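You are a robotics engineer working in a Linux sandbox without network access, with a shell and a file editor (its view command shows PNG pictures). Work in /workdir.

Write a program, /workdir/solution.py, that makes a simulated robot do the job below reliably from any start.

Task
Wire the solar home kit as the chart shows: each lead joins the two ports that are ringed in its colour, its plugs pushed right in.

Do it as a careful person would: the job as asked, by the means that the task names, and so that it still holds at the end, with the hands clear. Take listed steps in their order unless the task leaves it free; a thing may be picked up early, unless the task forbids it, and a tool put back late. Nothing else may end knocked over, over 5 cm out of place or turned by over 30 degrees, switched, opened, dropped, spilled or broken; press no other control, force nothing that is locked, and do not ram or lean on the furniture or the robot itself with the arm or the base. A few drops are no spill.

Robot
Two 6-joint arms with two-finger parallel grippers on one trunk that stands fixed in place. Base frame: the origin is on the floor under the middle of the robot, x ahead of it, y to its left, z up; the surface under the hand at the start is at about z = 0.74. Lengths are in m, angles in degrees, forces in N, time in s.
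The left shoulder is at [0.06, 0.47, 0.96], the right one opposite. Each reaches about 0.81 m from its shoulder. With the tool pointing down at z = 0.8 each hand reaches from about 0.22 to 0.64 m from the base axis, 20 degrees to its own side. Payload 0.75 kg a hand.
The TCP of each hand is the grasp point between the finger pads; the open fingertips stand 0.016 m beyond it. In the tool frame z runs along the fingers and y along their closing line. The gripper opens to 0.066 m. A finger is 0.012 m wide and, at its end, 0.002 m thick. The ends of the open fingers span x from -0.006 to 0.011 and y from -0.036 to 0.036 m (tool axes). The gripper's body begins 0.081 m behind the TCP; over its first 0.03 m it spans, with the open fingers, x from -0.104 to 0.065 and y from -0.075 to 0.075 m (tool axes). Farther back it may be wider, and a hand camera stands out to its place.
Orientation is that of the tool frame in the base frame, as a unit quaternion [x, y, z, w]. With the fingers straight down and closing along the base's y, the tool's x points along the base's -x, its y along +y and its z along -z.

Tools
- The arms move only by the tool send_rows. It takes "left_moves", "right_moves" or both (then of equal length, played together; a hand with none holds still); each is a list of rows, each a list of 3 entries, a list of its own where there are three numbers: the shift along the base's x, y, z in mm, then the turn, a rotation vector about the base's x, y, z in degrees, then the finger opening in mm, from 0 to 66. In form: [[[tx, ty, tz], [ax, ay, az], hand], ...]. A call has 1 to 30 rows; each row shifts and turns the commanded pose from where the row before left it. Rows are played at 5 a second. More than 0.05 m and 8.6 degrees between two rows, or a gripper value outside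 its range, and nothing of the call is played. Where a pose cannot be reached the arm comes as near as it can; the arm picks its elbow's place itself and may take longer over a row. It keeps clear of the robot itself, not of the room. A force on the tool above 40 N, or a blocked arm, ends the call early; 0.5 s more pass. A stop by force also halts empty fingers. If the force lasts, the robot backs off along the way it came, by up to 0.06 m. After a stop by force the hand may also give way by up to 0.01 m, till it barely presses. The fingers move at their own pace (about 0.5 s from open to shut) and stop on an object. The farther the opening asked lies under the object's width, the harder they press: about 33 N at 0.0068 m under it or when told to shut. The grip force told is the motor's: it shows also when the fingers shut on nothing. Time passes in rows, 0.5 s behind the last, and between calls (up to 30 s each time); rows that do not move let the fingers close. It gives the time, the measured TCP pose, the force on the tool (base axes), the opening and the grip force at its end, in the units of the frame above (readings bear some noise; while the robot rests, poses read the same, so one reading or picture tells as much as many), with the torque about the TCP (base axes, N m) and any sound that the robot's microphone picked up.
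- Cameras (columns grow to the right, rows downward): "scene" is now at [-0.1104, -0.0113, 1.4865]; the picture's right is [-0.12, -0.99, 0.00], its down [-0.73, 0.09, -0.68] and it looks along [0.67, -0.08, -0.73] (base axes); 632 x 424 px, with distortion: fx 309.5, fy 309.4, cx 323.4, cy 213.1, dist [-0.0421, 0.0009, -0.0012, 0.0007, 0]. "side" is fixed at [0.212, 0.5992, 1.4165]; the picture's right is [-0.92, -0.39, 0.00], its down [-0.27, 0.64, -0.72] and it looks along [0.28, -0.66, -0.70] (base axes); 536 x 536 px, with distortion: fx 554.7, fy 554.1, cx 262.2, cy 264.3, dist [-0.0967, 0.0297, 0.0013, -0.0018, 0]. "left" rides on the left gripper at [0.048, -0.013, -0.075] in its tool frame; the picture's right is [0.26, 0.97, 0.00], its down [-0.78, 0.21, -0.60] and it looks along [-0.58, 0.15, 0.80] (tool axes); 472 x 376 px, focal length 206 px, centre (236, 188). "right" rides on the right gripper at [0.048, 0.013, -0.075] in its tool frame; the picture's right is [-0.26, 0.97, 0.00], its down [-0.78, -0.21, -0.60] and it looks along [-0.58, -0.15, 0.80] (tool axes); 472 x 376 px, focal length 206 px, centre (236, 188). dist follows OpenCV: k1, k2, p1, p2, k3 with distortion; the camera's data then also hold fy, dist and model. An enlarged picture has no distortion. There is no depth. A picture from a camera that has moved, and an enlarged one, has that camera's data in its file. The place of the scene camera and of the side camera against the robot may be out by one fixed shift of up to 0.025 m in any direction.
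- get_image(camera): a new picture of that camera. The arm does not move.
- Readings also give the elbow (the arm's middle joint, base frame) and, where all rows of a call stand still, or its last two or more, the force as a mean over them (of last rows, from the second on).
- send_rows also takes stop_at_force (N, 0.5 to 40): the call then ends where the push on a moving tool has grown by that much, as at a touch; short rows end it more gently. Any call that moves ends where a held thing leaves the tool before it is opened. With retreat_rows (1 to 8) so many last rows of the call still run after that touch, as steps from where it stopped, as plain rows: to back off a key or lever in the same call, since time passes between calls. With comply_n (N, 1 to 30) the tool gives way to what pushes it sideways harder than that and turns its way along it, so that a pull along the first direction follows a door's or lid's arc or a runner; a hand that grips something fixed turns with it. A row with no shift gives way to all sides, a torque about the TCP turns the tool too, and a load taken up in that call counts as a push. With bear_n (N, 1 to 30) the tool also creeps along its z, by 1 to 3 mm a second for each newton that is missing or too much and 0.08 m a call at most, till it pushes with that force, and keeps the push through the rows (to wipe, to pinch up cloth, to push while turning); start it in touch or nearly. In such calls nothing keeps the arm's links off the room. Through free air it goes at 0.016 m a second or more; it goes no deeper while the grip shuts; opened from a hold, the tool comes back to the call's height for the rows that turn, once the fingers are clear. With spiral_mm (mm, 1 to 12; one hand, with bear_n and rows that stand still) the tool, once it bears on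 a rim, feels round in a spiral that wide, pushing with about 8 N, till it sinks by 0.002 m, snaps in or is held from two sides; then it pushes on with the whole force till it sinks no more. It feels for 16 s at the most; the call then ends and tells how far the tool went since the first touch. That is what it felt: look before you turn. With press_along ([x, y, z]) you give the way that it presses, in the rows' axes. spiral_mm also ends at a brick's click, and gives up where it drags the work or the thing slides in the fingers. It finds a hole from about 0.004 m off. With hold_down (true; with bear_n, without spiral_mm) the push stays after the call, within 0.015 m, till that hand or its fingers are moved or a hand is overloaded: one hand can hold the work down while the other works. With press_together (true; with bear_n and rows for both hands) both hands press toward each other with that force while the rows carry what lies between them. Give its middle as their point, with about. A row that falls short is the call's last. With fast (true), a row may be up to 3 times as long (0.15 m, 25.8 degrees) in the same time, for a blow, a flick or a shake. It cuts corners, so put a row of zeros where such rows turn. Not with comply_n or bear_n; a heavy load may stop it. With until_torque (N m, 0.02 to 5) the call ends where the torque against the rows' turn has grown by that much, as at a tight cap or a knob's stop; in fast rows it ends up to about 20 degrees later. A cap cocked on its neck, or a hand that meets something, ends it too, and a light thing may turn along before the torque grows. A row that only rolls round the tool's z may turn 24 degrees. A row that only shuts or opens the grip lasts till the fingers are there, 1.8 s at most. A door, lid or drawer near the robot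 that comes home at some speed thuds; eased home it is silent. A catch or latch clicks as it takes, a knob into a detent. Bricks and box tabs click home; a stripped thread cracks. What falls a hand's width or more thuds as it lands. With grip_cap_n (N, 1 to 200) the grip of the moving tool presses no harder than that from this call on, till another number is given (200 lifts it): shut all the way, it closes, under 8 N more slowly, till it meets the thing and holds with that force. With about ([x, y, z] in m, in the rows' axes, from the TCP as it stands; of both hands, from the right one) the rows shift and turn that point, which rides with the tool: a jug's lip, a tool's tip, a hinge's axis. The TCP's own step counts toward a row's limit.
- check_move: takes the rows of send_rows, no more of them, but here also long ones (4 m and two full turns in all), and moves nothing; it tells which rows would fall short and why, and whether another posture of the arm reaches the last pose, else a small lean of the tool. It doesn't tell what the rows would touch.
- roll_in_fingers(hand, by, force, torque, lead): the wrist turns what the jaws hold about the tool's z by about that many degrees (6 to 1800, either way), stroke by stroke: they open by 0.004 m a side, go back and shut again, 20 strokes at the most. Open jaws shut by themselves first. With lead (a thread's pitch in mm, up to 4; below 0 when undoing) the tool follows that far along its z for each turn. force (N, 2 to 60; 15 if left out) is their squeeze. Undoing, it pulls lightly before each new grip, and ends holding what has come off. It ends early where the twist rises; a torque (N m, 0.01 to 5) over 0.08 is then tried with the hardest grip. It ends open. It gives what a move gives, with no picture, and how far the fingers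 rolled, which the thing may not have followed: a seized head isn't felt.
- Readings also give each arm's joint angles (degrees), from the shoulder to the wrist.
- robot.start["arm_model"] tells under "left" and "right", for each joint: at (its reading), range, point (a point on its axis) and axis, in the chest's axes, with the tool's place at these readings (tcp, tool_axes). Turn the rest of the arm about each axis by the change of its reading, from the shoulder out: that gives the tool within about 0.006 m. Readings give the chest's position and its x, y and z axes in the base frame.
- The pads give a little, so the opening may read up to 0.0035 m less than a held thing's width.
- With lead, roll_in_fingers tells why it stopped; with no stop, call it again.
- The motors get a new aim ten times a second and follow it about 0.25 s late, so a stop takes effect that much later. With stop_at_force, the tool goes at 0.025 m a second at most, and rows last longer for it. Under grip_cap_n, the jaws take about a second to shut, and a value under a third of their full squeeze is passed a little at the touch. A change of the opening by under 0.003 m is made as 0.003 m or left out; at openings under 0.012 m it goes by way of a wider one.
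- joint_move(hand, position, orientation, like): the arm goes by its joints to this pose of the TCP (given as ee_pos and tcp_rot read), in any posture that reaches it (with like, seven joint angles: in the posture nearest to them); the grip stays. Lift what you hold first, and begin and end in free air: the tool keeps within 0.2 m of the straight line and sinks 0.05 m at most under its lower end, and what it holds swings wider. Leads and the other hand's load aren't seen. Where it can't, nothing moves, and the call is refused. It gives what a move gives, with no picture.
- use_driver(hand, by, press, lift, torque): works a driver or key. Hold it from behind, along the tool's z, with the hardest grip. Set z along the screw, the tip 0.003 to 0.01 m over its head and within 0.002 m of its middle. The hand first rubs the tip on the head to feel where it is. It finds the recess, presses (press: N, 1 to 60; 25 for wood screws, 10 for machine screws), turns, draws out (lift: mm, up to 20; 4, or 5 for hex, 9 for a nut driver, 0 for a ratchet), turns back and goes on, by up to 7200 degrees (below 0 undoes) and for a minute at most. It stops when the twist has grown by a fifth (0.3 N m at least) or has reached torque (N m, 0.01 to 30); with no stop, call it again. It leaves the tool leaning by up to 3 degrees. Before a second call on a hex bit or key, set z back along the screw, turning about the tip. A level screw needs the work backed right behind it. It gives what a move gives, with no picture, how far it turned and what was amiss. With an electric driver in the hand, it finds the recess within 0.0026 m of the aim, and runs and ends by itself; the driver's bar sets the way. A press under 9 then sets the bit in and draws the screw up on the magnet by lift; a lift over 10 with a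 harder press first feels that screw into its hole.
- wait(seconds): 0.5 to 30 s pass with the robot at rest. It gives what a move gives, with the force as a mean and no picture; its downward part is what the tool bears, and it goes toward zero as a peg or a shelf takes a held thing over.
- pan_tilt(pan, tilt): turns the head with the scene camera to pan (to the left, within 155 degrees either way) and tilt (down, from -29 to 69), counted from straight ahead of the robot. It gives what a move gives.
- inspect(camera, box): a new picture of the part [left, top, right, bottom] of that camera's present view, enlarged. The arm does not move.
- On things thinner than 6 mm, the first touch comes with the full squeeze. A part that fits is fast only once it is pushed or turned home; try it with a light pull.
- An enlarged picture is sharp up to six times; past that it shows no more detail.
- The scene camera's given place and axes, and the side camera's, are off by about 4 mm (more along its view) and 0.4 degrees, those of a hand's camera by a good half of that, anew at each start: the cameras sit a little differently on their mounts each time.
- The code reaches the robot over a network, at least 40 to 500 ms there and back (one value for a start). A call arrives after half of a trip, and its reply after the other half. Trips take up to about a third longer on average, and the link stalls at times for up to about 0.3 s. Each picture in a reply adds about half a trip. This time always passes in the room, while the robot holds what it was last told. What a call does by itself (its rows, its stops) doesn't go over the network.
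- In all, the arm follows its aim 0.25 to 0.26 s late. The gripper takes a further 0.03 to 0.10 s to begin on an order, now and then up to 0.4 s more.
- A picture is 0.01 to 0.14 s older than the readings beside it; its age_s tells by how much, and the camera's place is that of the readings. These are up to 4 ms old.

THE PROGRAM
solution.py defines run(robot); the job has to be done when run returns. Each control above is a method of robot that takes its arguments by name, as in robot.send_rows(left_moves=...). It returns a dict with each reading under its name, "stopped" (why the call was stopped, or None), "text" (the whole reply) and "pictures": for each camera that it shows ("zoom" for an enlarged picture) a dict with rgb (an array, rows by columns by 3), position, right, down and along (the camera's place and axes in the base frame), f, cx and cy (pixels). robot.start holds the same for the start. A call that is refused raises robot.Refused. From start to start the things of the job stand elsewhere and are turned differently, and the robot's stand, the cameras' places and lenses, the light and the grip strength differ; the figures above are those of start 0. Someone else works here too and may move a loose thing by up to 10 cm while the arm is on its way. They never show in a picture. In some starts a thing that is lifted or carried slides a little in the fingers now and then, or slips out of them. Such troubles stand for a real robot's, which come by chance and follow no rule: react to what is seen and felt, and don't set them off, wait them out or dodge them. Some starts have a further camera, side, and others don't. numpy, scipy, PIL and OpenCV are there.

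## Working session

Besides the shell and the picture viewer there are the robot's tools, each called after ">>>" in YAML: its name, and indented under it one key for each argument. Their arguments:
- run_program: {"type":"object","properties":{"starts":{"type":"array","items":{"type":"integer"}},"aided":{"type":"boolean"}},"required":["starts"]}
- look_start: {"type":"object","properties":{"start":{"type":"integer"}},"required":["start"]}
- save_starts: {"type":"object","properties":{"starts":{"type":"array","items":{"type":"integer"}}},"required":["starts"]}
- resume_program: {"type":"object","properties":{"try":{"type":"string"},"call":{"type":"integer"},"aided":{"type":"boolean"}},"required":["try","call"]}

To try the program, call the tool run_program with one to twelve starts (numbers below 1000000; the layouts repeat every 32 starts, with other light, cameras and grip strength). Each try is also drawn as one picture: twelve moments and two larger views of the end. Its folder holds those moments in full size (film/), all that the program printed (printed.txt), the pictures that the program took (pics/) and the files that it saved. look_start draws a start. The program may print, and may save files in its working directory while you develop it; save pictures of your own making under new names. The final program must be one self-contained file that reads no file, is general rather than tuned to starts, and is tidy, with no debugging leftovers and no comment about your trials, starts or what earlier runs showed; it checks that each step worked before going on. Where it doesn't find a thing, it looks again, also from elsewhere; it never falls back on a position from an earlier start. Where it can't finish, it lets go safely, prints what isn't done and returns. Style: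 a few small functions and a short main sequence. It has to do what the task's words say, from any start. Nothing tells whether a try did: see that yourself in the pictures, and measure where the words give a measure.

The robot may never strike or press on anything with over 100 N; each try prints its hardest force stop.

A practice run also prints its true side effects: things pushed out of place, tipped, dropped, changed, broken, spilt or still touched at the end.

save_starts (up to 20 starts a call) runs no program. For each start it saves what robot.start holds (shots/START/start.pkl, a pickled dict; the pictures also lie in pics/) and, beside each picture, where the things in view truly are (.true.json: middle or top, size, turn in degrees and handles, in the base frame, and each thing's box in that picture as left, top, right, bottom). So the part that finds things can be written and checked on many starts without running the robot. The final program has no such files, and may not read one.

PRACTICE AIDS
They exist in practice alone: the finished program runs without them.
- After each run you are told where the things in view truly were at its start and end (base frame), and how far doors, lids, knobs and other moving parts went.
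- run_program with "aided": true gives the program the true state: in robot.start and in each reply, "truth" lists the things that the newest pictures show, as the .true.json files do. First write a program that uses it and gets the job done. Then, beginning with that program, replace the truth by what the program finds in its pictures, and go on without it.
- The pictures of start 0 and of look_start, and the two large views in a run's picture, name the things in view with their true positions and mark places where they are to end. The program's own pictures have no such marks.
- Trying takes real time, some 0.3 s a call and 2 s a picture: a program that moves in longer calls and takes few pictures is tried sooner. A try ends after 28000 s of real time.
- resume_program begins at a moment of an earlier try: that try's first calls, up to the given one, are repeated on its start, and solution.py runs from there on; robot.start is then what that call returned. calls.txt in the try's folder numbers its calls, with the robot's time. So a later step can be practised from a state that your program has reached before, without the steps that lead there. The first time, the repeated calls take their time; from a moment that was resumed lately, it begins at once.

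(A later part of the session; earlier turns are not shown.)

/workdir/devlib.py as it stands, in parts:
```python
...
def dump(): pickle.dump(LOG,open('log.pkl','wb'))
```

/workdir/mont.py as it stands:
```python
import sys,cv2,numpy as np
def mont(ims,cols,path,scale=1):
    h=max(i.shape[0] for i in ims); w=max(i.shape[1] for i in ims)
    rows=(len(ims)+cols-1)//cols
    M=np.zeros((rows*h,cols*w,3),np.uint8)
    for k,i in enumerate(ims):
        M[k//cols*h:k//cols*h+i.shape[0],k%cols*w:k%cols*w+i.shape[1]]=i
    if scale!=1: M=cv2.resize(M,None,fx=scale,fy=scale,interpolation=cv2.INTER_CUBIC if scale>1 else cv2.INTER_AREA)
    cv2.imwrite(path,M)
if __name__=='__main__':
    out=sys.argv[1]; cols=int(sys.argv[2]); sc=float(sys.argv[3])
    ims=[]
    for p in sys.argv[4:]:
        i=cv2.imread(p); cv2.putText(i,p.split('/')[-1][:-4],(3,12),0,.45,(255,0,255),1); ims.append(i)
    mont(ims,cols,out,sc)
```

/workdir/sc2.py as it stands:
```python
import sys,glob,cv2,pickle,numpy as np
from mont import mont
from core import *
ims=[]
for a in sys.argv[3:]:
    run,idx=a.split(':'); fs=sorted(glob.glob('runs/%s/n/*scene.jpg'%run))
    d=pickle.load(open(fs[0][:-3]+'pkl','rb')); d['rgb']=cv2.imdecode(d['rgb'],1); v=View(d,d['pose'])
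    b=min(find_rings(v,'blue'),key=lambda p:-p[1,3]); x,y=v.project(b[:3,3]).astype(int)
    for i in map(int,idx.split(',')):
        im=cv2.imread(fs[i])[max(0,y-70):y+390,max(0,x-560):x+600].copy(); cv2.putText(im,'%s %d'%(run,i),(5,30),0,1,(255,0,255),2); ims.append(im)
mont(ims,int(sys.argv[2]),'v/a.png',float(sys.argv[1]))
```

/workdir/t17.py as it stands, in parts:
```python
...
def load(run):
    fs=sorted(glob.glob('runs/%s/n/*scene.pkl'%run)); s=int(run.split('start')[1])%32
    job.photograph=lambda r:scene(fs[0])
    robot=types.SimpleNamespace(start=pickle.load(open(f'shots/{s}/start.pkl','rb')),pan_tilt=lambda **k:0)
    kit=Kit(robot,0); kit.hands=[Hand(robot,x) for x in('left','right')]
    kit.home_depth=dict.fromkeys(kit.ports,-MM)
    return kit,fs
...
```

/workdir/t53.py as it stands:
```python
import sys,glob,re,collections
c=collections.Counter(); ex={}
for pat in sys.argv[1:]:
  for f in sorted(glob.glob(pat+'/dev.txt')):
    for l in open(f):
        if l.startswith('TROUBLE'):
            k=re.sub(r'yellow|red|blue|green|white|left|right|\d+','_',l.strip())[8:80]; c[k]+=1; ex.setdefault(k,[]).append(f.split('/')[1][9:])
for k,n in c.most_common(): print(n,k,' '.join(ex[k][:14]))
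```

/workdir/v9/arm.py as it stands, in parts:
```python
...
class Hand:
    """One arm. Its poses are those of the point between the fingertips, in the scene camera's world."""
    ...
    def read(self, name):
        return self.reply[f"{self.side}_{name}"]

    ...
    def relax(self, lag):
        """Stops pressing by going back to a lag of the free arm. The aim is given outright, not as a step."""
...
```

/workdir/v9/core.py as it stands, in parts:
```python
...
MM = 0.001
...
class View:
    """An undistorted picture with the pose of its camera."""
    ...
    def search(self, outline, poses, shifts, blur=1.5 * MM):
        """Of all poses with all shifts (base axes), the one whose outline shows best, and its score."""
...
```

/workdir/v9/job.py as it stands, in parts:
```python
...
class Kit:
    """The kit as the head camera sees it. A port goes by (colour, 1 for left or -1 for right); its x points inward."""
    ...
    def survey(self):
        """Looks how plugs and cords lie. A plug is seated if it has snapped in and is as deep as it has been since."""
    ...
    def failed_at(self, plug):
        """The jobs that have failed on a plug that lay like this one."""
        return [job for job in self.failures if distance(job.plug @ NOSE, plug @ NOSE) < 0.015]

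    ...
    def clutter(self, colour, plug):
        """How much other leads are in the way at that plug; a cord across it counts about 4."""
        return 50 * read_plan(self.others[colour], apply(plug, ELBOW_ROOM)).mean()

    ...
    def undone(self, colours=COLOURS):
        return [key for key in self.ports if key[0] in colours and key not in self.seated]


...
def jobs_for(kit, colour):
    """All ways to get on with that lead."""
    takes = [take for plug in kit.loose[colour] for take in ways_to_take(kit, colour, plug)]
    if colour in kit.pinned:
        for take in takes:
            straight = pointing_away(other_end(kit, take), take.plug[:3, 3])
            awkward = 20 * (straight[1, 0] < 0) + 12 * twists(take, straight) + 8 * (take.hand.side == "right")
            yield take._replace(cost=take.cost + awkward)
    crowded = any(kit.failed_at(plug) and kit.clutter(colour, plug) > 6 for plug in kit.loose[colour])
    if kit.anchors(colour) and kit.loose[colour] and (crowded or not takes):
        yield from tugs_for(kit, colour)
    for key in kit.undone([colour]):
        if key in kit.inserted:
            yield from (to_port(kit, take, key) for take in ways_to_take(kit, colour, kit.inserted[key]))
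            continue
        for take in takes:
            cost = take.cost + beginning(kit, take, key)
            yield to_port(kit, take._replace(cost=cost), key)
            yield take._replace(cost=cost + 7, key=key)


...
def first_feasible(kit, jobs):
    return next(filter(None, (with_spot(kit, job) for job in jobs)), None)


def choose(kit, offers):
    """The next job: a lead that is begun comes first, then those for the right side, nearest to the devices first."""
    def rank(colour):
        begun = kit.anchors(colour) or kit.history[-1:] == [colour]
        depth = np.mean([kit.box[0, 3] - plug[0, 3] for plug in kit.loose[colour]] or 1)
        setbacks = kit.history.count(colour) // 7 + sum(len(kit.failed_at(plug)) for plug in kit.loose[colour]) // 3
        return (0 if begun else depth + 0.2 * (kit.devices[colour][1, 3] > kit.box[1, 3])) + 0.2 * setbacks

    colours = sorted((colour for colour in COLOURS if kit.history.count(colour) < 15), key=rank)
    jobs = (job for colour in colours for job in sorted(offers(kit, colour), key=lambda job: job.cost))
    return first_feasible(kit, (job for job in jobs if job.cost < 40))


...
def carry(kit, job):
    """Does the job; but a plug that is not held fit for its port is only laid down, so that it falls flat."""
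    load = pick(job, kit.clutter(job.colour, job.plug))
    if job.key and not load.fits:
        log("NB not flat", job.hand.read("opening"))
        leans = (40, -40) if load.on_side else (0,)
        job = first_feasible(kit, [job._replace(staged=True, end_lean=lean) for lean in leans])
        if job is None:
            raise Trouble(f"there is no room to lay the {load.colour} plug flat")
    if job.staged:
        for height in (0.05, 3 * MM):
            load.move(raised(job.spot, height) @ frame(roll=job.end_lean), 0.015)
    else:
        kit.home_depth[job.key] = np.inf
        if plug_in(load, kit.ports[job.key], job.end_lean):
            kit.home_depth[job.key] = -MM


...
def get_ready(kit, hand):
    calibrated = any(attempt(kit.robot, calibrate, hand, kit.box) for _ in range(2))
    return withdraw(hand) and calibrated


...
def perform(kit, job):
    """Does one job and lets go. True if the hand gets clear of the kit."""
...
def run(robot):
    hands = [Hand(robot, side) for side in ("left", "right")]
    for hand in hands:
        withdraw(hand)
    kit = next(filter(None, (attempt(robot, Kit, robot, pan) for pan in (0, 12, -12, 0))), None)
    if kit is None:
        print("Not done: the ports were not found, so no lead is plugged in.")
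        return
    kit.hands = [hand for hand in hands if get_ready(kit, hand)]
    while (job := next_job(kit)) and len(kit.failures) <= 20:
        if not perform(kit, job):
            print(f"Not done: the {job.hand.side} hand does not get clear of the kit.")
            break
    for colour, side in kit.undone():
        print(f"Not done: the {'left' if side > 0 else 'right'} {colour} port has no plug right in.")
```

```bash
cd /workdir && python3 - <<'P'
s=open('job.py').read()
s=s.replace('''        leans = (40, -40) if load.on_side else (0,)
''','''        lean = 40 * (-1) ** kit.history.count(job.colour)
        leans = (lean, -lean) if load.on_side else (0,)
''')
s=s.replace('''kit.clutter(colour, plug) > 6 for plug in kit.loose[colour])''','''kit.clutter(colour, plug) > 4 for plug in kit.loose[colour])''')
s=s.replace('''        setbacks = kit.history.count(colour) // 7 + sum(len(kit.failed_at(plug)) for plug in kit.loose[colour]) // 3
''','''        misses = [job for plug in kit.loose[colour] for job in kit.failed_at(plug)]
        misses += [job for job in kit.failures if job.colour == colour and job.behind]
        setbacks = kit.history.count(colour) // 7 + len(misses) // 3
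''')
s=s.replace("kit.history.count(colour) < 15","kit.history.count(colour) < 20").replace("len(kit.failures) <= 20","len(kit.failures) <= 25")
open('job.py','w').write(s)
P
diff v9/job.py job.py; grep -n "JOB\|not flat" runs/046_start575/dev.txt | tail -42 | head -24; wc -l runs/046_start575/calls.txt; head -5 runs/046_start575/calls.txt | cut -c1-200; cat expbase.py
```

```text
262c262
<     crowded = any(kit.failed_at(plug) and kit.clutter(colour, plug) > 6 for plug in kit.loose[colour])
---
>     crowded = any(kit.failed_at(plug) and kit.clutter(colour, plug) > 4 for plug in kit.loose[colour])
346c346,348
<         setbacks = kit.history.count(colour) // 7 + sum(len(kit.failed_at(plug)) for plug in kit.loose[colour]) // 3
---
>         misses = [job for plug in kit.loose[colour] for job in kit.failed_at(plug)]
>         misses += [job for job in kit.failures if job.colour == colour and job.behind]
>         setbacks = kit.history.count(colour) // 7 + len(misses) // 3
349c351
<     colours = sorted((colour for colour in COLOURS if kit.history.count(colour) < 15), key=rank)
---
>     colours = sorted((colour for colour in COLOURS if kit.history.count(colour) < 20), key=rank)
536c538,539
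<         leans = (40, -40) if load.on_side else (0,)
---
>         lean = 40 * (-1) ** kit.history.count(job.colour)
>         leans = (lean, -lean) if load.on_side else (0,)
643c646
<     while (job := next_job(kit)) and len(kit.failures) <= 20:
---
>     while (job := next_job(kit)) and len(kit.failures) <= 25:
252:JOB blue left 30 0 port 0 0 c11.8
316:JOB blue right 20 0 port -135 0 c6.5
341:JOB blue right 30 0 port -135 0 c8.3
413:JOB blue right 20 0 port -135 0 c3.7
502:JOB blue right 20 0 port -135 0 c3.9
528:JOB blue right 30 0 port -135 0 c5.6
554:JOB white right 20 0 tug c5.6
572:JOB white right 20 0 port -66 0 c3.0
587:NB not flat 0.0109
601:JOB white right 20 0 port -66 0 c1.1
618:NB not flat 0.0109
630:JOB white right 20 0 port -66 0 c1.1
645:NB not flat 0.0109
657:JOB white right 20 0 port -66 0 c1.1
674:NB not flat 0.0109
687:JOB green left 20 0 pull c0.4
713:JOB green left 20 0 spot -212 0 c7.5
740:JOB green right 20 0 port -212 0 c3.0
798:JOB green right 40 0 port -33 0 c2.9
866:JOB blue right 20 8 port -135 0 c5.3
928:JOB white right 20 0 port -66 0 c1.2
945:NB not flat 0.0109
958:JOB white right 20 0 port -66 0 c1.2
973:NB not flat 0.0109
1256 runs/046_start575/calls.txt
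1 3.8 s send_rows
2 7.8 s send_rows
3 9.0 s pan_tilt
4 9.1 s get_image
5 9.3 s inspect
import types
def st(h,tag):
    log(tag,'t',h.reply['time_s'],'F',h.read('contact_force'),'M',h.read('moment'),'op',h.read('opening'),h.read('grasp_force'),'stop',h.reply['stopped'],[l for l in h.reply['text'].split('\n') if not l.startswith(('left','right','chest','head','time'))])
def revive(robot,run,start,side):
    h=Hand(types.SimpleNamespace(start=pickle.load(open(f'/workdir/shots/{start}/start.pkl','rb'))),side); h.robot=robot; h.reply=robot.start
    h.errors,h.mount,h.lag,h.drift,h.aim,held,port=pickle.load(open(f'/workdir/runs/{run}/state.pkl','rb')); h.opening=0
    return h,held,port
def both(h,c,held,port,tag=''):
    held,view=sight_held(h,c,held,.002); port=sight_port(h,c,port,.003,view)
    e=unscrew(inv(port)@h.pose@held@frame((BODY/2+PIN,0,0))); log('   vis',tag,fmt(e)); return held,port,e
```

```bash
cd /workdir && python3 sc2.py 0.6 2 046_start575:10,11,12,13,14,15
```

```text
(no output)
```

View /workdir/v/a.png

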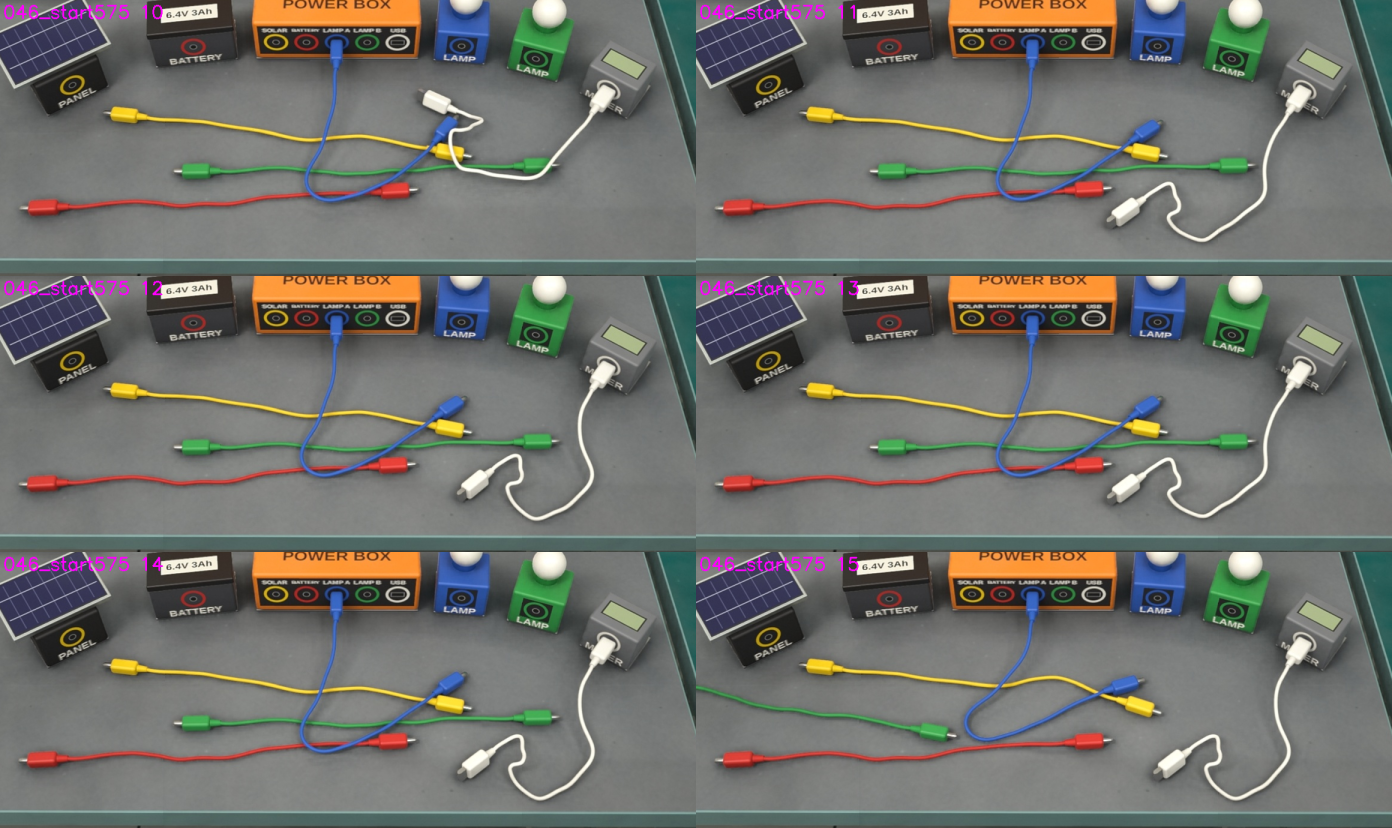

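>>> save_starts:
  starts: [575]

```text
shots/575: start.pkl, pics/000_scene.true.json, pics/000_right.true.json, pics/000_left.true.json, pics/000_side.true.json
```

```bash
cd /workdir && grep -n "get_image" runs/046_start575/calls.txt | head -16 | tr '\n' ';'; cat > exp.py <<'P'
import types, pickle
def run(robot):
    hands=[]
    for side in ('left','right'):
        h=Hand(types.SimpleNamespace(start=pickle.load(open('/workdir/shots/575/start.pkl','rb'))),side); h.robot=robot; h.reply=robot.wait(seconds=0.5)
        h.relax(np.zeros(6)); hands.append(h)
    kit=Kit(robot,0)
    kit.hands=[hand for hand in hands[1:] if get_ready(kit,hand)]
    for key in kit.ports: kit.home_depth[key]=-MM
    kit.survey()
    for n in range(7):
        kit.survey()
        job=first_feasible(kit,sorted((j for j in jobs_for(kit,'white') if j.cost<40),key=lambda j:j.cost))
        if not job: break
        perform(kit,job)
    kit.survey(); print(kit.undone())
P
./build.sh arm.py job.py exp.py
```

```text
4:4 9.1 s get_image;44:44 58.6 s get_image;116:116 132.8 s get_image;166:166 190.5 s get_image;196:196 233.4 s get_image;244:244 288.5 s get_image;271:271 331.4 s get_image;323:323 390.1 s get_image;385:385 456.5 s get_image;412:412 498.8 s get_image;440:440 533.7 s get_image;460:460 569.5 s get_image;488:488 606.8 s get_image;517:517 645.8 s get_image;545:545 684.9 s get_image;574:574 724.7 s get_image;
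```

>>> resume_program:
  try: "046_start575"
  call: 487

```text
start 575: the program crashed; ended at 613 s after 12 calls; force stops 0; side effects: none; picture: runs/048_start575/film.png
truly, at the start (base frame, m): yellow test lead middle [0.401, 0.07, 0.743]; yellow plug middle [0.422, 0.239, 0.746], turned -7.0 degrees; yellow plug middle [0.379, -0.099, 0.746], turned 173.0 degrees; red test lead middle [0.321, 0.129, 0.743]; red plug middle [0.31, 0.299, 0.746], turned 3.0 degrees; red plug middle [0.33, -0.041, 0.746], turned -177.0 degrees; blue test lead middle [0.412, -0.052, 0.743]; blue plug middle [0.425, 0.119, 0.746], turned -5.0 degrees; blue plug middle [0.398, -0.222, 0.746], turned 176.0 degrees; green test lead middle [0.357, -0.014, 0.743]; green plug middle [0.353, 0.156, 0.746], turned 1.0 degrees; green plug middle [0.36, -0.185, 0.746], turned -179.0 degrees; white test lead middle [0.46, 0.029, 0.743]; white plug middle [0.468, 0.199, 0.746], turned -3.0 degrees; white plug middle [0.451, -0.142, 0.746], turned 177.0 degrees; wiring chart middle [0.692, 0.06, 0.904], turned -92.0 degrees
truly, at the end (base frame, m): yellow test lead middle [0.402, 0.07, 0.743]; yellow plug middle [0.422, 0.24, 0.746], turned -8.0 degrees; yellow plug middle [0.376, -0.098, 0.746], turned 167.0 degrees; red test lead middle [0.321, 0.131, 0.743]; red plug middle [0.31, 0.3, 0.746], turned 4.0 degrees; red plug middle [0.332, -0.04, 0.746], turned -176.0 degrees; blue test lead middle [0.37, 0.004, 0.755]; blue plug middle [0.488, 0.018, 0.772], turned -90.0 degrees; blue plug middle [0.401, -0.101, 0.748], turned -141.0 degrees; green test lead middle [0.357, -0.014, 0.743]; green plug middle [0.353, 0.156, 0.746], turned 1.0 degrees;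 green plug middle [0.36, -0.185, 0.746], turned -179.0 degrees; white test lead middle [0.324, -0.168, 0.756]; white plug middle [0.305, -0.075, 0.749], turned -142.0 degrees; white plug middle [0.425, -0.257, 0.772], turned -127.0 degrees; lantern cell middle [0.301, -0.581, 0.756], turned -90.0 degrees
truly, parts that move: white flat box right front ear turns from 90 (shut) to 0 (open) degrees: -0 at the start, -0 to -0 on the way, -0 at the end
Traceback (most recent call last):
  File "solution.py", line 1271, in run
    kit=Kit(robot,0)
  File "solution.py", line 668, in __init__
    outer = self.devices[colour] = max(find_ports(view, colour), key=lambda ring: distance(ring, inner))
                                       ~~~~~~~~~~^^^^^^^^^^^^^^
  File "solution.py", line 648, in find_ports
    raise Trouble(f"a {colour} port is not seen")
<run_path>.Trouble: a white port is not seen
```

```bash
cd /workdir && python3 - <<'P'
s=open('exp.py').read()
s=s.replace("    kit=Kit(robot,0)\n","""    global photograph
    real=photograph
    d=pickle.load(open('/workdir/runs/046_start575/n/021_scene.pkl','rb')); d['rgb']=cv2.imdecode(d['rgb'],1)
    photograph=lambda robot: View(d,d['pose'])
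    kit=Kit(robot,0)
    photograph=real
""")
open('exp.py','w').write(s)
P
./build.sh arm.py job.py exp.py
```

```text
(no output)
```

>>> resume_program:
  try: "046_start575"
  call: 487

```text
start 575: the program ran to its end; ended at 809 s after 157 calls; force stops 0; side effects: none; picture: runs/049_start575/film.png
truly, at the start (base frame, m): yellow test lead middle [0.401, 0.07, 0.743]; yellow plug middle [0.422, 0.239, 0.746], turned -7.0 degrees; yellow plug middle [0.379, -0.099, 0.746], turned 173.0 degrees; red test lead middle [0.321, 0.129, 0.743]; red plug middle [0.31, 0.299, 0.746], turned 3.0 degrees; red plug middle [0.33, -0.041, 0.746], turned -177.0 degrees; blue test lead middle [0.412, -0.052, 0.743]; blue plug middle [0.425, 0.119, 0.746], turned -5.0 degrees; blue plug middle [0.398, -0.222, 0.746], turned 176.0 degrees; green test lead middle [0.357, -0.014, 0.743]; green plug middle [0.353, 0.156, 0.746], turned 1.0 degrees; green plug middle [0.36, -0.185, 0.746], turned -179.0 degrees; white test lead middle [0.46, 0.029, 0.743]; white plug middle [0.468, 0.199, 0.746], turned -3.0 degrees; white plug middle [0.451, -0.142, 0.746], turned 177.0 degrees; wiring chart middle [0.692, 0.06, 0.904], turned -92.0 degrees
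truly, at the end (base frame, m): yellow test lead middle [0.402, 0.07, 0.743]; yellow plug middle [0.422, 0.24, 0.746], turned -8.0 degrees; yellow plug middle [0.376, -0.098, 0.746], turned 167.0 degrees; red test lead middle [0.321, 0.131, 0.743]; red plug middle [0.31, 0.3, 0.746], turned 4.0 degrees; red plug middle [0.332, -0.04, 0.746], turned -176.0 degrees; blue test lead middle [0.37, 0.004, 0.755]; blue plug middle [0.488, 0.018, 0.772], turned -90.0 degrees; blue plug middle [0.401, -0.101, 0.748], turned -141.0 degrees; green test lead middle [0.358, -0.014, 0.743]; green plug middle [0.353, 0.156, 0.746], turned 1.0 degrees; green plug middle [0.363, -0.185, 0.746], turned -180.0 degrees; white test lead middle [0.416, -0.129, 0.761]; white plug middle [0.487, -0.049, 0.772], turned -90.0 degrees; white plug middle [0.426, -0.256, 0.772], turned -130.0 degrees; lantern cell middle [0.301, -0.581, 0.756], turned -90.0 degrees
truly, parts that move: white flat box right front ear turns from 90 (shut) to 0 (open) degrees: -0 at the start, -0 to -0 on the way, -0 at the end
[('yellow', 1), ('yellow', -1), ('red', 1), ('red', -1), ('blue', -1), ('green', 1), ('green', -1)]
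```

```bash
cd /workdir && grep "JOB\|NB\|TROUBLE\|felt\|^in" runs/049_start575/dev.txt | cut -c1-150
```

```text
in b1:0.6 w-1:-0.2
in b1:0.6 w-1:-0.2
JOB white right 20 0 port -66 0 c1.1
  felt 0.0112 10.4 [-2.7, -2.6, 2.2] 0.0
NB not flat 0.0109
in b1:0.6 w-1:-0.2
JOB white right 20 0 port -66 0 c1.1
  felt 0.0112 11.6 [-1.4, -2.6, 0.0] 0.0
NB not flat 0.0109
in b1:0.6 w-1:-0.2
JOB white right 20 0 port -66 0 c1.1
  felt 0.0156 6.7 [-0.3, 0.6, 0.5] 0.0
in b1:0.6 w1:0.2 w-1:-0.1
in b1:0.6 w1:0.2 w-1:-0.1
```

```bash
cd /workdir && cat > t54.py <<'P'
import sys,glob,re,numpy as np
np.set_printoptions(precision=1,suppress=True,linewidth=220)
def vec(s): return np.array([float(x) for x in re.search(r'\[([^\]]*)\]',s).group(1).replace(',',' ').split()])
rows=[]
for pat in sys.argv[1:]:
  for f in sorted(glob.glob(pat+'/dev.txt')):
    job=None; cur=None; gapv=None
    for l in open(f):
        if l.startswith('JOB'): job=l.split(); n=0; cur=None
        elif l.startswith('  shut'): grip=float(l.split()[-1])
        elif l.startswith('  gap'): gapv=vec(l)
        elif l.startswith('  push 0'):
            cur=dict(run=f.split('/')[1][9:],c=job[1],side=job[2],tilt=int(job[3]),port=int(job[6]),n=n,gap=gapv,tr=[vec(l)],snap=False,grip=grip,after=None,F=[0]); rows.append(cur); n+=1
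        elif l.startswith('  push'): cur['tr'].append(vec(l)); cur['F'].append(int(l.split()[1])); cur['snap']|=l.strip().endswith('True')
        elif l.startswith('NB unsnapped'): cur['after']=vec(l)
import pickle; pickle.dump(rows,open('push2.pkl','wb'))
w=[r for r in rows if r['c']=='white']
for name,sel in (('box',lambda r:r['port']>-100),('meter',lambda r:r['port']<-100)):
    for n in (0,1,2):
        s=[r for r in w if sel(r) and min(r['n'],2)==n]
        print(name,n,len(s),sum(r['after'] is None for r in s))
for r in w:
    if r['after'] is not None: print(r['run'],r['port'],r['tilt'],r['n'],'g%.0f'%r['grip'],'gap',r['gap'],'F',r['F'][-1],'d',np.array(r['tr'])[:,0],'after',r['after'])
P
python3 t54.py 'runs/04[0156]*' 'runs/044*' | cut -c1-200
```

```text
box 0 55 37
box 1 16 9
box 2 12 4
meter 0 57 43
meter 1 11 9
meter 2 2 0
163 -282 20 0 g28 gap [-2.3  0.3  0.2 -0.1  0.7  0.2] F 27 d [ 2.1  3.4  4.   4.2  5.3  5.9  6.   6.8 10.5 17.5] after [ 8.7 -0.4 -8.1 -0.6 22.3 -1.1]
163 -282 20 0 g33 gap [-2.  -0.3 -0.5 -1.1  1.5 -0.2] F 3 d [0.5 0.7] after [ 0.5  2.2  1.4  0.5 -8.4  0.1]
163 -66 20 0 g33 gap [-2.2 -0.6  0.4 -0.3  0.8 -0.7] F 3 d [1.  0.7] after [ 0.2  1.4 -6.3  0.1  0.3  0.4]
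183 -282 20 0 g33 gap [-2.8 -0.5 -0.1  1.1 -0.5  0. ] F 12 d [0.1 0.2 0.3 0.4 0.6] after [-0.4 -2.1 -2.1  0.1 -2.5 -1.4]
185 -66 30 0 g32 gap [-0.7 -0.5 -0.4 -0.4  1.5  0. ] F 15 d [0.8 0.6 0.5 1.7 2.6 1.8] after [-0.  -0.1  0.2  0.5 -3.1 -0.8]
185 -66 30 1 g32 gap [-2.3 -0.2 -0.   0.2 -0.4 -0.1] F 12 d [0.5 0.6 0.6 0.8 1. ] after [ 0.4  2.2 -0.8  0.  -0.4  0.7]
185 -66 30 2 g32 gap [-2.5  0.5  0.4  0.7 -0.3 -0.1] F 15 d [1.  0.5 1.3 1.6 1.5 1.4] after [ 0.7  1.  -0.9 -0.1 -0.6  0.2]
187 -66 20 0 g32 gap [-3.4  0.2  0.5 -0.4  0.5 -0. ] F 27 d [1.3 1.5 2.8 3.  2.9 3.6 5.  5.4 6.9 7.9] after [ 5.3 -0.2 -0.4  0.4 10.   0.3]
187 -66 20 1 g32 gap [-0.6  0.6 -0.1 -0.2  0.2 -0.1] F 12 d [-0.1 -0.1  0.9  1.1  1.5] after [ 1.1  0.6  0.4 -0.3  2.2  1. ]
187 -66 20 2 g32 gap [-3.7  0.2 -0.6 -0.2  2.2 -0.3] F 3 d [-1.1 -1.1] after [-1.4  1.7 -7.  -0.4 -0.7  0.4]
188 -66 30 0 g32 gap [-2.  -0.2 -0.1 -1.   1.2  0.4] F 24 d [-0.1 -0.  -0.4  2.   2.   3.2  3.1  3.8  4.3] after [ 3.9  0.4 -0.2  0.2  0.   0. ]
188 -66 30 1 g32 gap [-2.5  0.9  0.4  0.1  0.3  0.2] F 12 d [-1.9 -1.9 -2.  -1.5 -1.3] after [-1.1 -0.8  0.2  2.7 -3.4 -0.9]
182 -283 10 0 g24 gap [-1.5  0.   0.4  0.   0.3  0.4] F 21 d [1.4 2.8 2.8 2.9 4.5 4.7 4.9 3.6] after [ 2.3  0.6 -3.2  3.7  3.5  0.9]
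216 -66 20 0 g26 gap [-2.1  0.  -0.3 -0.6  0.7 -0.3] F 3 d [0.9 1.1] after [ 0.9  1.  -0.2 -0.4 -3.8 -0.7]
220 -66 30 0 g33 gap [-2.7  0.4  0.6  0.5  0.1 -0.6] F 3 d [-0.3 -0.8] after [-1.  -3.4 -0.5 -0.7  0.2  0.5]
534 -282 10 0 g24 gap [-3.2 -1.1 -2.2 -0.2  2.3 -0.3] F 21 d [0.8 2.3 3.  3.6 4.  3.9 4.2 5.4] after [ 4.6 -0.5 -0.9  0.2  2.  -0.1]
534 -282 10 1 g24 gap [-2.   0.3  0.3  0.  -2.8  2.1] F 21 d [1.  2.2 1.9 4.7 4.9 5.  5.3 7.4] after [ 7.1 -0.1  0.7  2.  -1.4 -1.3]
536 -65 20 0 g33 gap [-2.4 -0.4 -0.7 -0.6  1.6  0. ] F 30 d [ 1.4  3.2  3.5  3.8  4.1  5.1  6.4  6.8  8.7  9.8 11.2] after [ 8.1 -0.7 -0.3  0.2  6.1 -0.1]
537 -66 30 0 g25 gap [-2.3 -0.1 -0.6 -0.2  0.3 -0.1] F 15 d [-0.   0.3  0.1  0.1  1.8  2.2] after [ 1.8  1.   1.1  0.1 -1.4  0.7]
537 -66 30 1 g25 gap [-1.5  0.1 -0.3 -0.   0.7 -0.2] F 6 d [1.1 1.4 1. ] after [ 0.6  3.  -0.8  1.  -1.4  0.6]
538 -283 20 0 g33 gap [-2.4  0.4  0.1 -0.6  0.1  0.3] F 12 d [-0.8 -0.8  1.2  1.8  1.4] after [ 0.7  0.6  0.9  1.5 -1.5  0.1]
540 -66 30 0 g34 gap [-3.   0.5  0.5 -0.6  2.7 -0.6] F 12 d [-1.  -0.5  0.8  0.7  1.3] after [ 0.8 -0.2 -0.5  0.4 -0.  -0.3]
540 -66 30 1 g34 gap [-4.9  0.7  0.  -0.5  2.8 -0.5] F 12 d [-1.1 -1.1 -1.   0.2  0.7] after [ 0.1  0.5 -1.2  0.6 -1.3  0. ]
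540 -66 30 2 g34 gap [-2.5  0.3  0.3 -0.4  1.8  0.5] F 12 d [-1.7 -2.1 -0.1 -0.7  0.6] after [-0.1  0.8  1.   0.3 -0.4 -0.1]
540 -66 30 3 g34 gap [-3.2  0.2  0.5 -0.6  2.8 -0.4] F 12 d [-1.4 -0.6 -0.7 -1.   1.3] after [-0.   0.   0.   0.3 -2.8 -0.1]
541 -282 20 0 g29 gap [-3.3  0.2 -0.2  1.7 -0.7  0.5] F 3 d [0.7 0.9] after [ 1.4 -2.9 -1.9 -0.7 -2.2 -0.5]
541 -66 30 0 g33 gap [-1.1 -0.7  0.1  0.   0.3 -0.5] F 15 d [-0.1  0.  -0.4  1.9  1.9  2.1] after [ 1.5  0.8  1.2 -0.   0.2  0. ]
542 -282 10 0 g30 gap [-1.6  0.8  1.3  0.3 -4.9 -0.4] F 21 d [ 2.4  2.8  3.8  3.6  5.7  7.2 12.8 14.5] after [ 3.8 -0.3 -0.4  0.   8.   1.4]
543 -283 20 0 g31 gap [-3.7  0.1  0.   2.3 -0.6  0. ] F 21 d [-1.1 -0.7 -0.3  1.4  2.9  3.2  3.7  3.8] after [ 3.5  0.5  0.7 -0.6  0.5 -0. ]
543 -283 30 0 g33 gap [-3.4  1.2  0.9 -0.5  0.1  0.5] F 12 d [-3.6 -3.1 -1.5 -1.5 -1.4] after [-1.4  0.1  1.4  0.9 -0.4 -0. ]
543 -283 30 1 g33 gap [-3.4  1.   0.3 -1.2  0.   0.4] F 12 d [-3.3 -3.2 -2.8 -1.2 -1.1] after [-1.9  0.9  1.3 -0.2 -0.5  0.4]
543 -283 30 2 g33 gap [-2.6  0.5  0.8 -0.1  0.6  0.5] F 12 d [-2.4 -1.4 -1.1 -1.5 -1.3] after [-1.2  0.3  0.9  0.4 -0.4 -0.3]
543 -283 30 3 g33 gap [-1.1  1.2  0.9  0.1 -0.3  0.6] F 12 d [-1.7 -0.7 -0.4  0.3  0.6] after [ 0.1 -0.4 -0.  -2.8  2.5 -0.8]
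561 -282 20 0 g28 gap [-3.4  0.2  0.6  2.6 -0.9  0. ] F 3 d [-0.7 -0.7] after [-2.3 -6.  -8.6 -1.7  1.8  0.1]
561 -66 30 0 g27 gap [-1.9  0.6  0.4 -1.5  0.8 -0.2] F 12 d [-0.5  0.5  1.   0.8  0.8] after [ 0.1 -0.7 -0.2  0.3  0.1 -0.6]
561 -66 30 1 g27 gap [-2.1 -0.7  0.4  0.9 -0.8  0.6] F 15 d [-1.1 -0.4 -0.3  1.   1.6  1.9] after [ 1.9  0.4  0.   0.4  0.  -0.5]
561 -66 30 2 g27 gap [-1.5 -0.5  0.1 -0.3  0.1  0.2] F 12 d [-0.3 -1.4 -0.6  0.7  0.9] after [ 1.2 -0.2  0.9  0.2 -0.2  0.4]
561 -66 30 3 g27 gap [-3.2  0.3 -0.5 -1.2  0.2  0. ] F 3 d [-0.9 -0.9] after [-1.2  3.6 -5.6  1.3 -0.1 -0.5]
561 -66 30 4 g27 gap [-2.4  0.6 -0.4  1.1 -0.5 -0. ] F 18 d [-0.2  1.6  1.9  2.1  2.7  2.8  3. ] after [ 2.4  0.7  1.2  0.1 -0.6 -0.9]
561 -66 30 5 g27 gap [-2.6 -0.   0.7 -0.5  0.6 -0.1] F 12 d [-0.7 -1.1 -1.1  0.6  0.6] after [ 0.6 -0.6 -0.  -0.5 -0.2  0. ]
568 -65 20 0 g22 gap [-1.5  0.4 -0.1 -0.7  1.  -0.4] F 30 d [ 0.8  2.1  3.4  3.7  4.2  4.7  5.3  6.   7.2  7.9 10.3] after [7.5 0.3 0.3 0.5 6.1 0.5]
575 -282 20 0 g33 gap [-1.4  0.2 -0.4  2.  -0.4  0.5] F 21 d [1.4 2.3 4.  4.8 5.2 5.  5.1 5.1] after [ 4.7  0.1 -0.6  1.5  0.6  0.3]
595 -66 20 0 g32 gap [-2.8 -0.3 -0.3 -0.8  0.8 -0.3] F 27 d [1.4 2.3 2.4 3.7 4.4 4.2 4.5 5.  5.6 5.4] after [ 5.5 -0.1  0.1  0.4  1.3  0.2]
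600 -283 20 0 g32 gap [-3.2 -0.7 -0.3  1.5  0.1  0.8] F 12 d [0.2 0.5 0.7 0.8 1. ] after [ 0.2  1.2  0.5  0.4 -3.5 -0.4]
600 -66 20 0 g32 gap [-2.  -0.2  0.1 -1.2  2.3 -0.6] F 21 d [1.1 1.1 1.1 3.2 3.  3.2 3.4 3.2] after [ 3.3  0.6  1.2  1.2 -3.6  0.6]
525 -282 10 0 g22 gap [-3.4 -0.7  0.3 -0.5  0.  -0. ] F 9 d [1.3 1.2 1.8 1.9] after [ 2.7  0.3 -0.2 -5.5 -9.  -0.2]
527 -66 20 0 g26 gap [-3.4 -0.1  0.2 -0.4  1.3  0.3] F 3 d [0.8 1.2] after [  0.4  -1.5   1.1  -2.3 -10.1   0.1]
527 -66 20 1 g26 gap [-1.8  0.  -0.  -1.4 -1.7 -0.5] F 0 d [0.9] after [-0.1  0.4 -3.  -1.6 -1.6 -0.8]
527 -66 30 0 g28 gap [-2.8  0.3  0.6 -1.2  0.3  0.1] F 12 d [-0.9 -0.5 -0.9  1.1  0.9] after [-1.1  0.6  1.  -1.6 -2.2 -0.5]
528 -65 30 0 g28 gap [-2.2  0.2  0.2 -0.3  0.5 -0.2] F 30 d [0.5 0.8 0.7 2.5 2.7 2.7 3.2 4.4 4.9 6.  8. ] after [ 4.8  1.1  0.5  0.1  8.9 -0.3]
532 -66 20 0 g33 gap [-2.1 -0.6  0.1 -1.2  1.2 -0.3] F 3 d [1.4 2. ] after [  1.2   1.4   0.7  -0.  -10.2  -0.8]
```

```bash
cd /workdir && python3 t54.py 'runs/03[6-9]*' 'runs/04[012456]*' >/dev/null; cat > t55.py <<'P'
import pickle,numpy as np,cv2
np.set_printoptions(precision=2,suppress=True,linewidth=220)
rows=pickle.load(open('push2.pkl','rb'))
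ims=[]
for white in (1,0):
  for tilt in (10,20,30,40):
    s=[r for r in rows if (r['c']=='white')==white and r['tilt']==tilt]
    ent=[r for r in s if r['after'] is None or r['after'][0]>2.2]; miss=[r for r in s if not(r['after'] is None or r['after'][0]>2.2)]
    print('white' if white else 'round',tilt,len(s),'snapped',sum(r['after'] is None for r in s),'missed',len(miss),'| entered yz0',np.mean([r['tr'][0][1:3] for r in ent],0) if ent else '', 'missed yz0',np.mean([r['tr'][0][1:3] for r in miss],0) if miss else '',
      'inside(after)',np.mean([r['after'][1:3] for r in ent if r['after'] is not None and r['after'][0]<8.5],0) if any(r['after'] is not None for r in ent) else '')
    im=np.full((300,300,3),255,np.uint8); cv2.line(im,(150,0),(150,300),(200,200,200)); cv2.line(im,(0,150),(300,150),(200,200,200)); cv2.circle(im,(150,150),50,(200,200,200))
    for r in s:
        p=r['tr'][0]; col=(0,160,0) if r['after'] is None else (255,0,0) if r['after'][0]>2.2 else (0,0,255)
        cv2.circle(im,(int(150+50*p[1]),int(150-50*p[2])),3,col,-1)
    cv2.putText(im,'%s %d'%('W' if white else 'R',tilt),(3,15),0,.5,(0,0,0)); ims.append(im)
from mont import mont
mont(ims,4,'v/a.png')
P
python3 t55.py
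```

```text
white 10 18 snapped 11 missed 0 | entered yz0 [0.16 0.02] missed yz0  inside(after) [ 0.17 -0.51]
white 20 171 snapped 130 missed 27 | entered yz0 [0.47 0.08] missed yz0 [ 0.76 -0.17] inside(after) [ 0.15 -0.35]
white 30 80 snapped 51 missed 24 | entered yz0 [0.71 0.02] missed yz0 [ 1.64 -0.  ] inside(after) [0.72 0.56]
white 40 6 snapped 5 missed 0 | entered yz0 [1.35 0.37] missed yz0  inside(after) [1.1 0.1]
round 10 74 snapped 62 missed 2 | entered yz0 [ 0.01 -0.21] missed yz0 [ 0.05 -1.15] inside(after) [ 0.06 -0.48]
round 20 571 snapped 518 missed 24 | entered yz0 [-0.18  0.12] missed yz0 [-0.54 -0.12] inside(after) [0.08 0.29]
round 30 191 snapped 179 missed 7 | entered yz0 [-0.17 -0.09] missed yz0 [ 0.39 -1.27] inside(after) [-0.12 -0.32]
round 40 27 snapped 23 missed 1 | entered yz0 [ 0.02 -0.14] missed yz0 [ 2.3 -0.4] inside(after) [ 0.97 -1.4 ]
```

View /workdir/v/a.png

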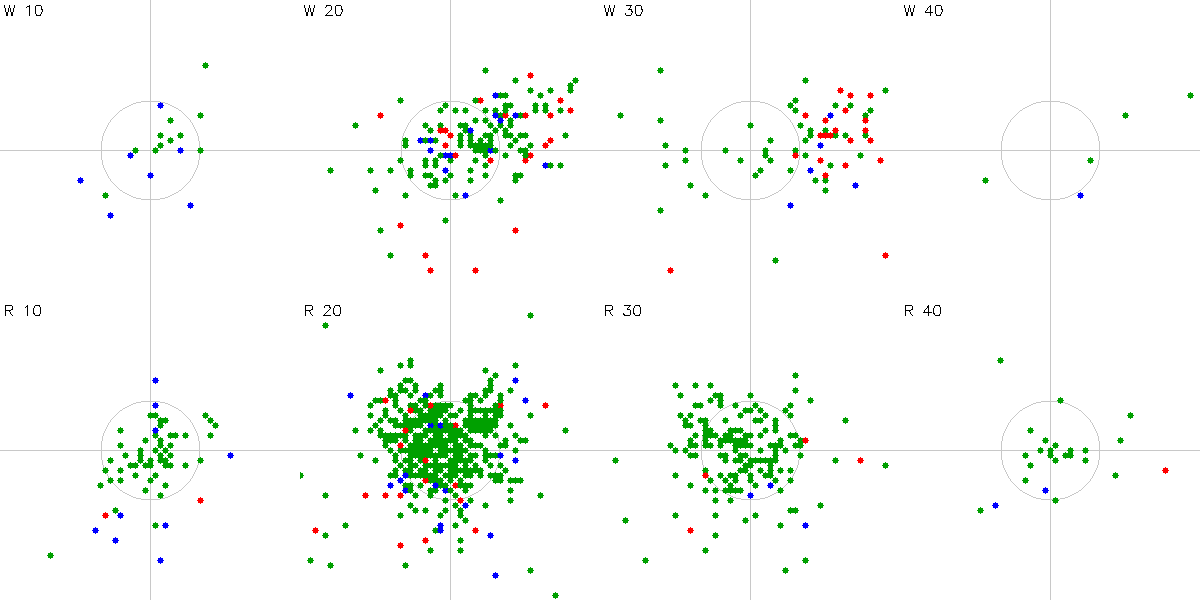

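```bash
cd /workdir && cat > t55.py <<'P'
import pickle,numpy as np,cv2
np.set_printoptions(precision=2,suppress=True,linewidth=220)
rows=pickle.load(open('push2.pkl','rb'))
ims=[]
def cls(r): return 0 if r['after'] is None else 1 if r['after'][0]>2.2 else 2
for what in ('gap','ang','after'):
  for tilt,box in ((20,1),(20,0),(30,1),(30,0)):
    s=[r for r in rows if r['c']=='white' and r['tilt']==tilt and (r['port']>-100)==box]
    im=np.full((260,300,3),255,np.uint8); cv2.line(im,(150,0),(150,300),(200,200,200)); cv2.line(im,(0,130),(300,130),(200,200,200)); cv2.circle(im,(150,130),70,(200,200,200))
    for r in s:
        p=r['gap'][1:3] if what=='gap' else r['gap'][3:5]/2 if what=='ang' else None if r['after'] is None else r['after'][1:3]
        if p is not None: cv2.circle(im,(int(150+70*p[0]+np.random.randn()),int(130-70*p[1]+np.random.randn())),3,[(0,160,0),(255,0,0),(0,0,255)][cls(r)],-1)
    cv2.putText(im,'%s %d %s'%(what,tilt,'box' if box else 'meter'),(3,15),0,.5,(0,0,0)); ims.append(im)
    if what=='gap': print(tilt,box,[(sum(cls(r)==k for r in s),np.mean([r['gap'] for r in s if cls(r)==k],0)) for k in (0,2)])
from mont import mont
mont(ims,4,'v/a.png')
P
python3 t55.py
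```

```text
20 1 [(56, array([-2.49,  0.04,  0.08, -0.14,  0.18, -0.04])), (12, array([-2.4 , -0.02, -0.04, -0.53,  0.57, -0.2 ]))]
20 0 [(74, array([-2.36,  0.13,  0.14,  0.68, -0.3 ,  0.2 ])), (15, array([-2.67, -0.02,  0.03,  0.88, -0.13,  0.21]))]
30 1 [(36, array([-2.4 ,  0.07,  0.2 ,  0.19, -0.11,  0.1 ])), (19, array([-2.42,  0.08,  0.18, -0.33,  0.75, -0.11]))]
30 0 [(15, array([-2.45,  0.21,  0.13,  1.03,  0.04,  0.23])), (5, array([-2.52,  0.86,  0.68, -0.1 , -0.  ,  0.24]))]
```

View /workdir/v/a.png

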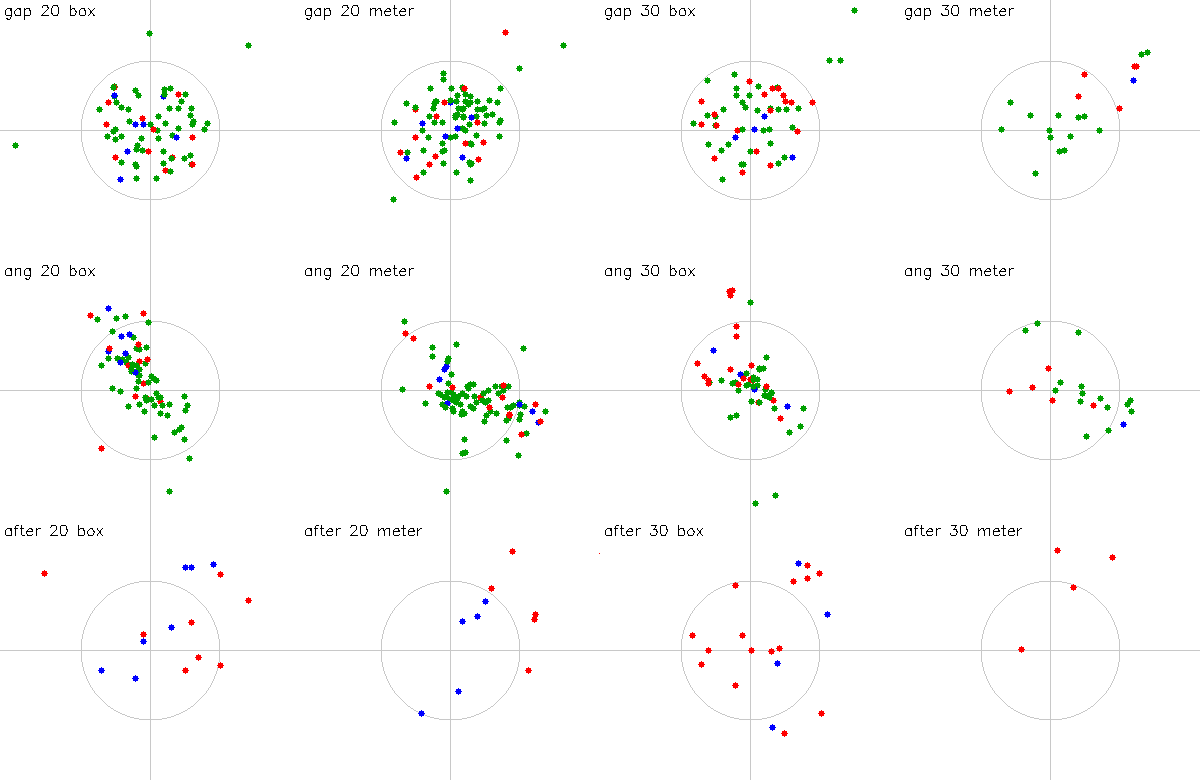

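```bash
cd /workdir && ./build.sh arm.py job.py && mkdir -p v10 && cp core.py arm.py job.py v10/
```

```text
(no output)
```

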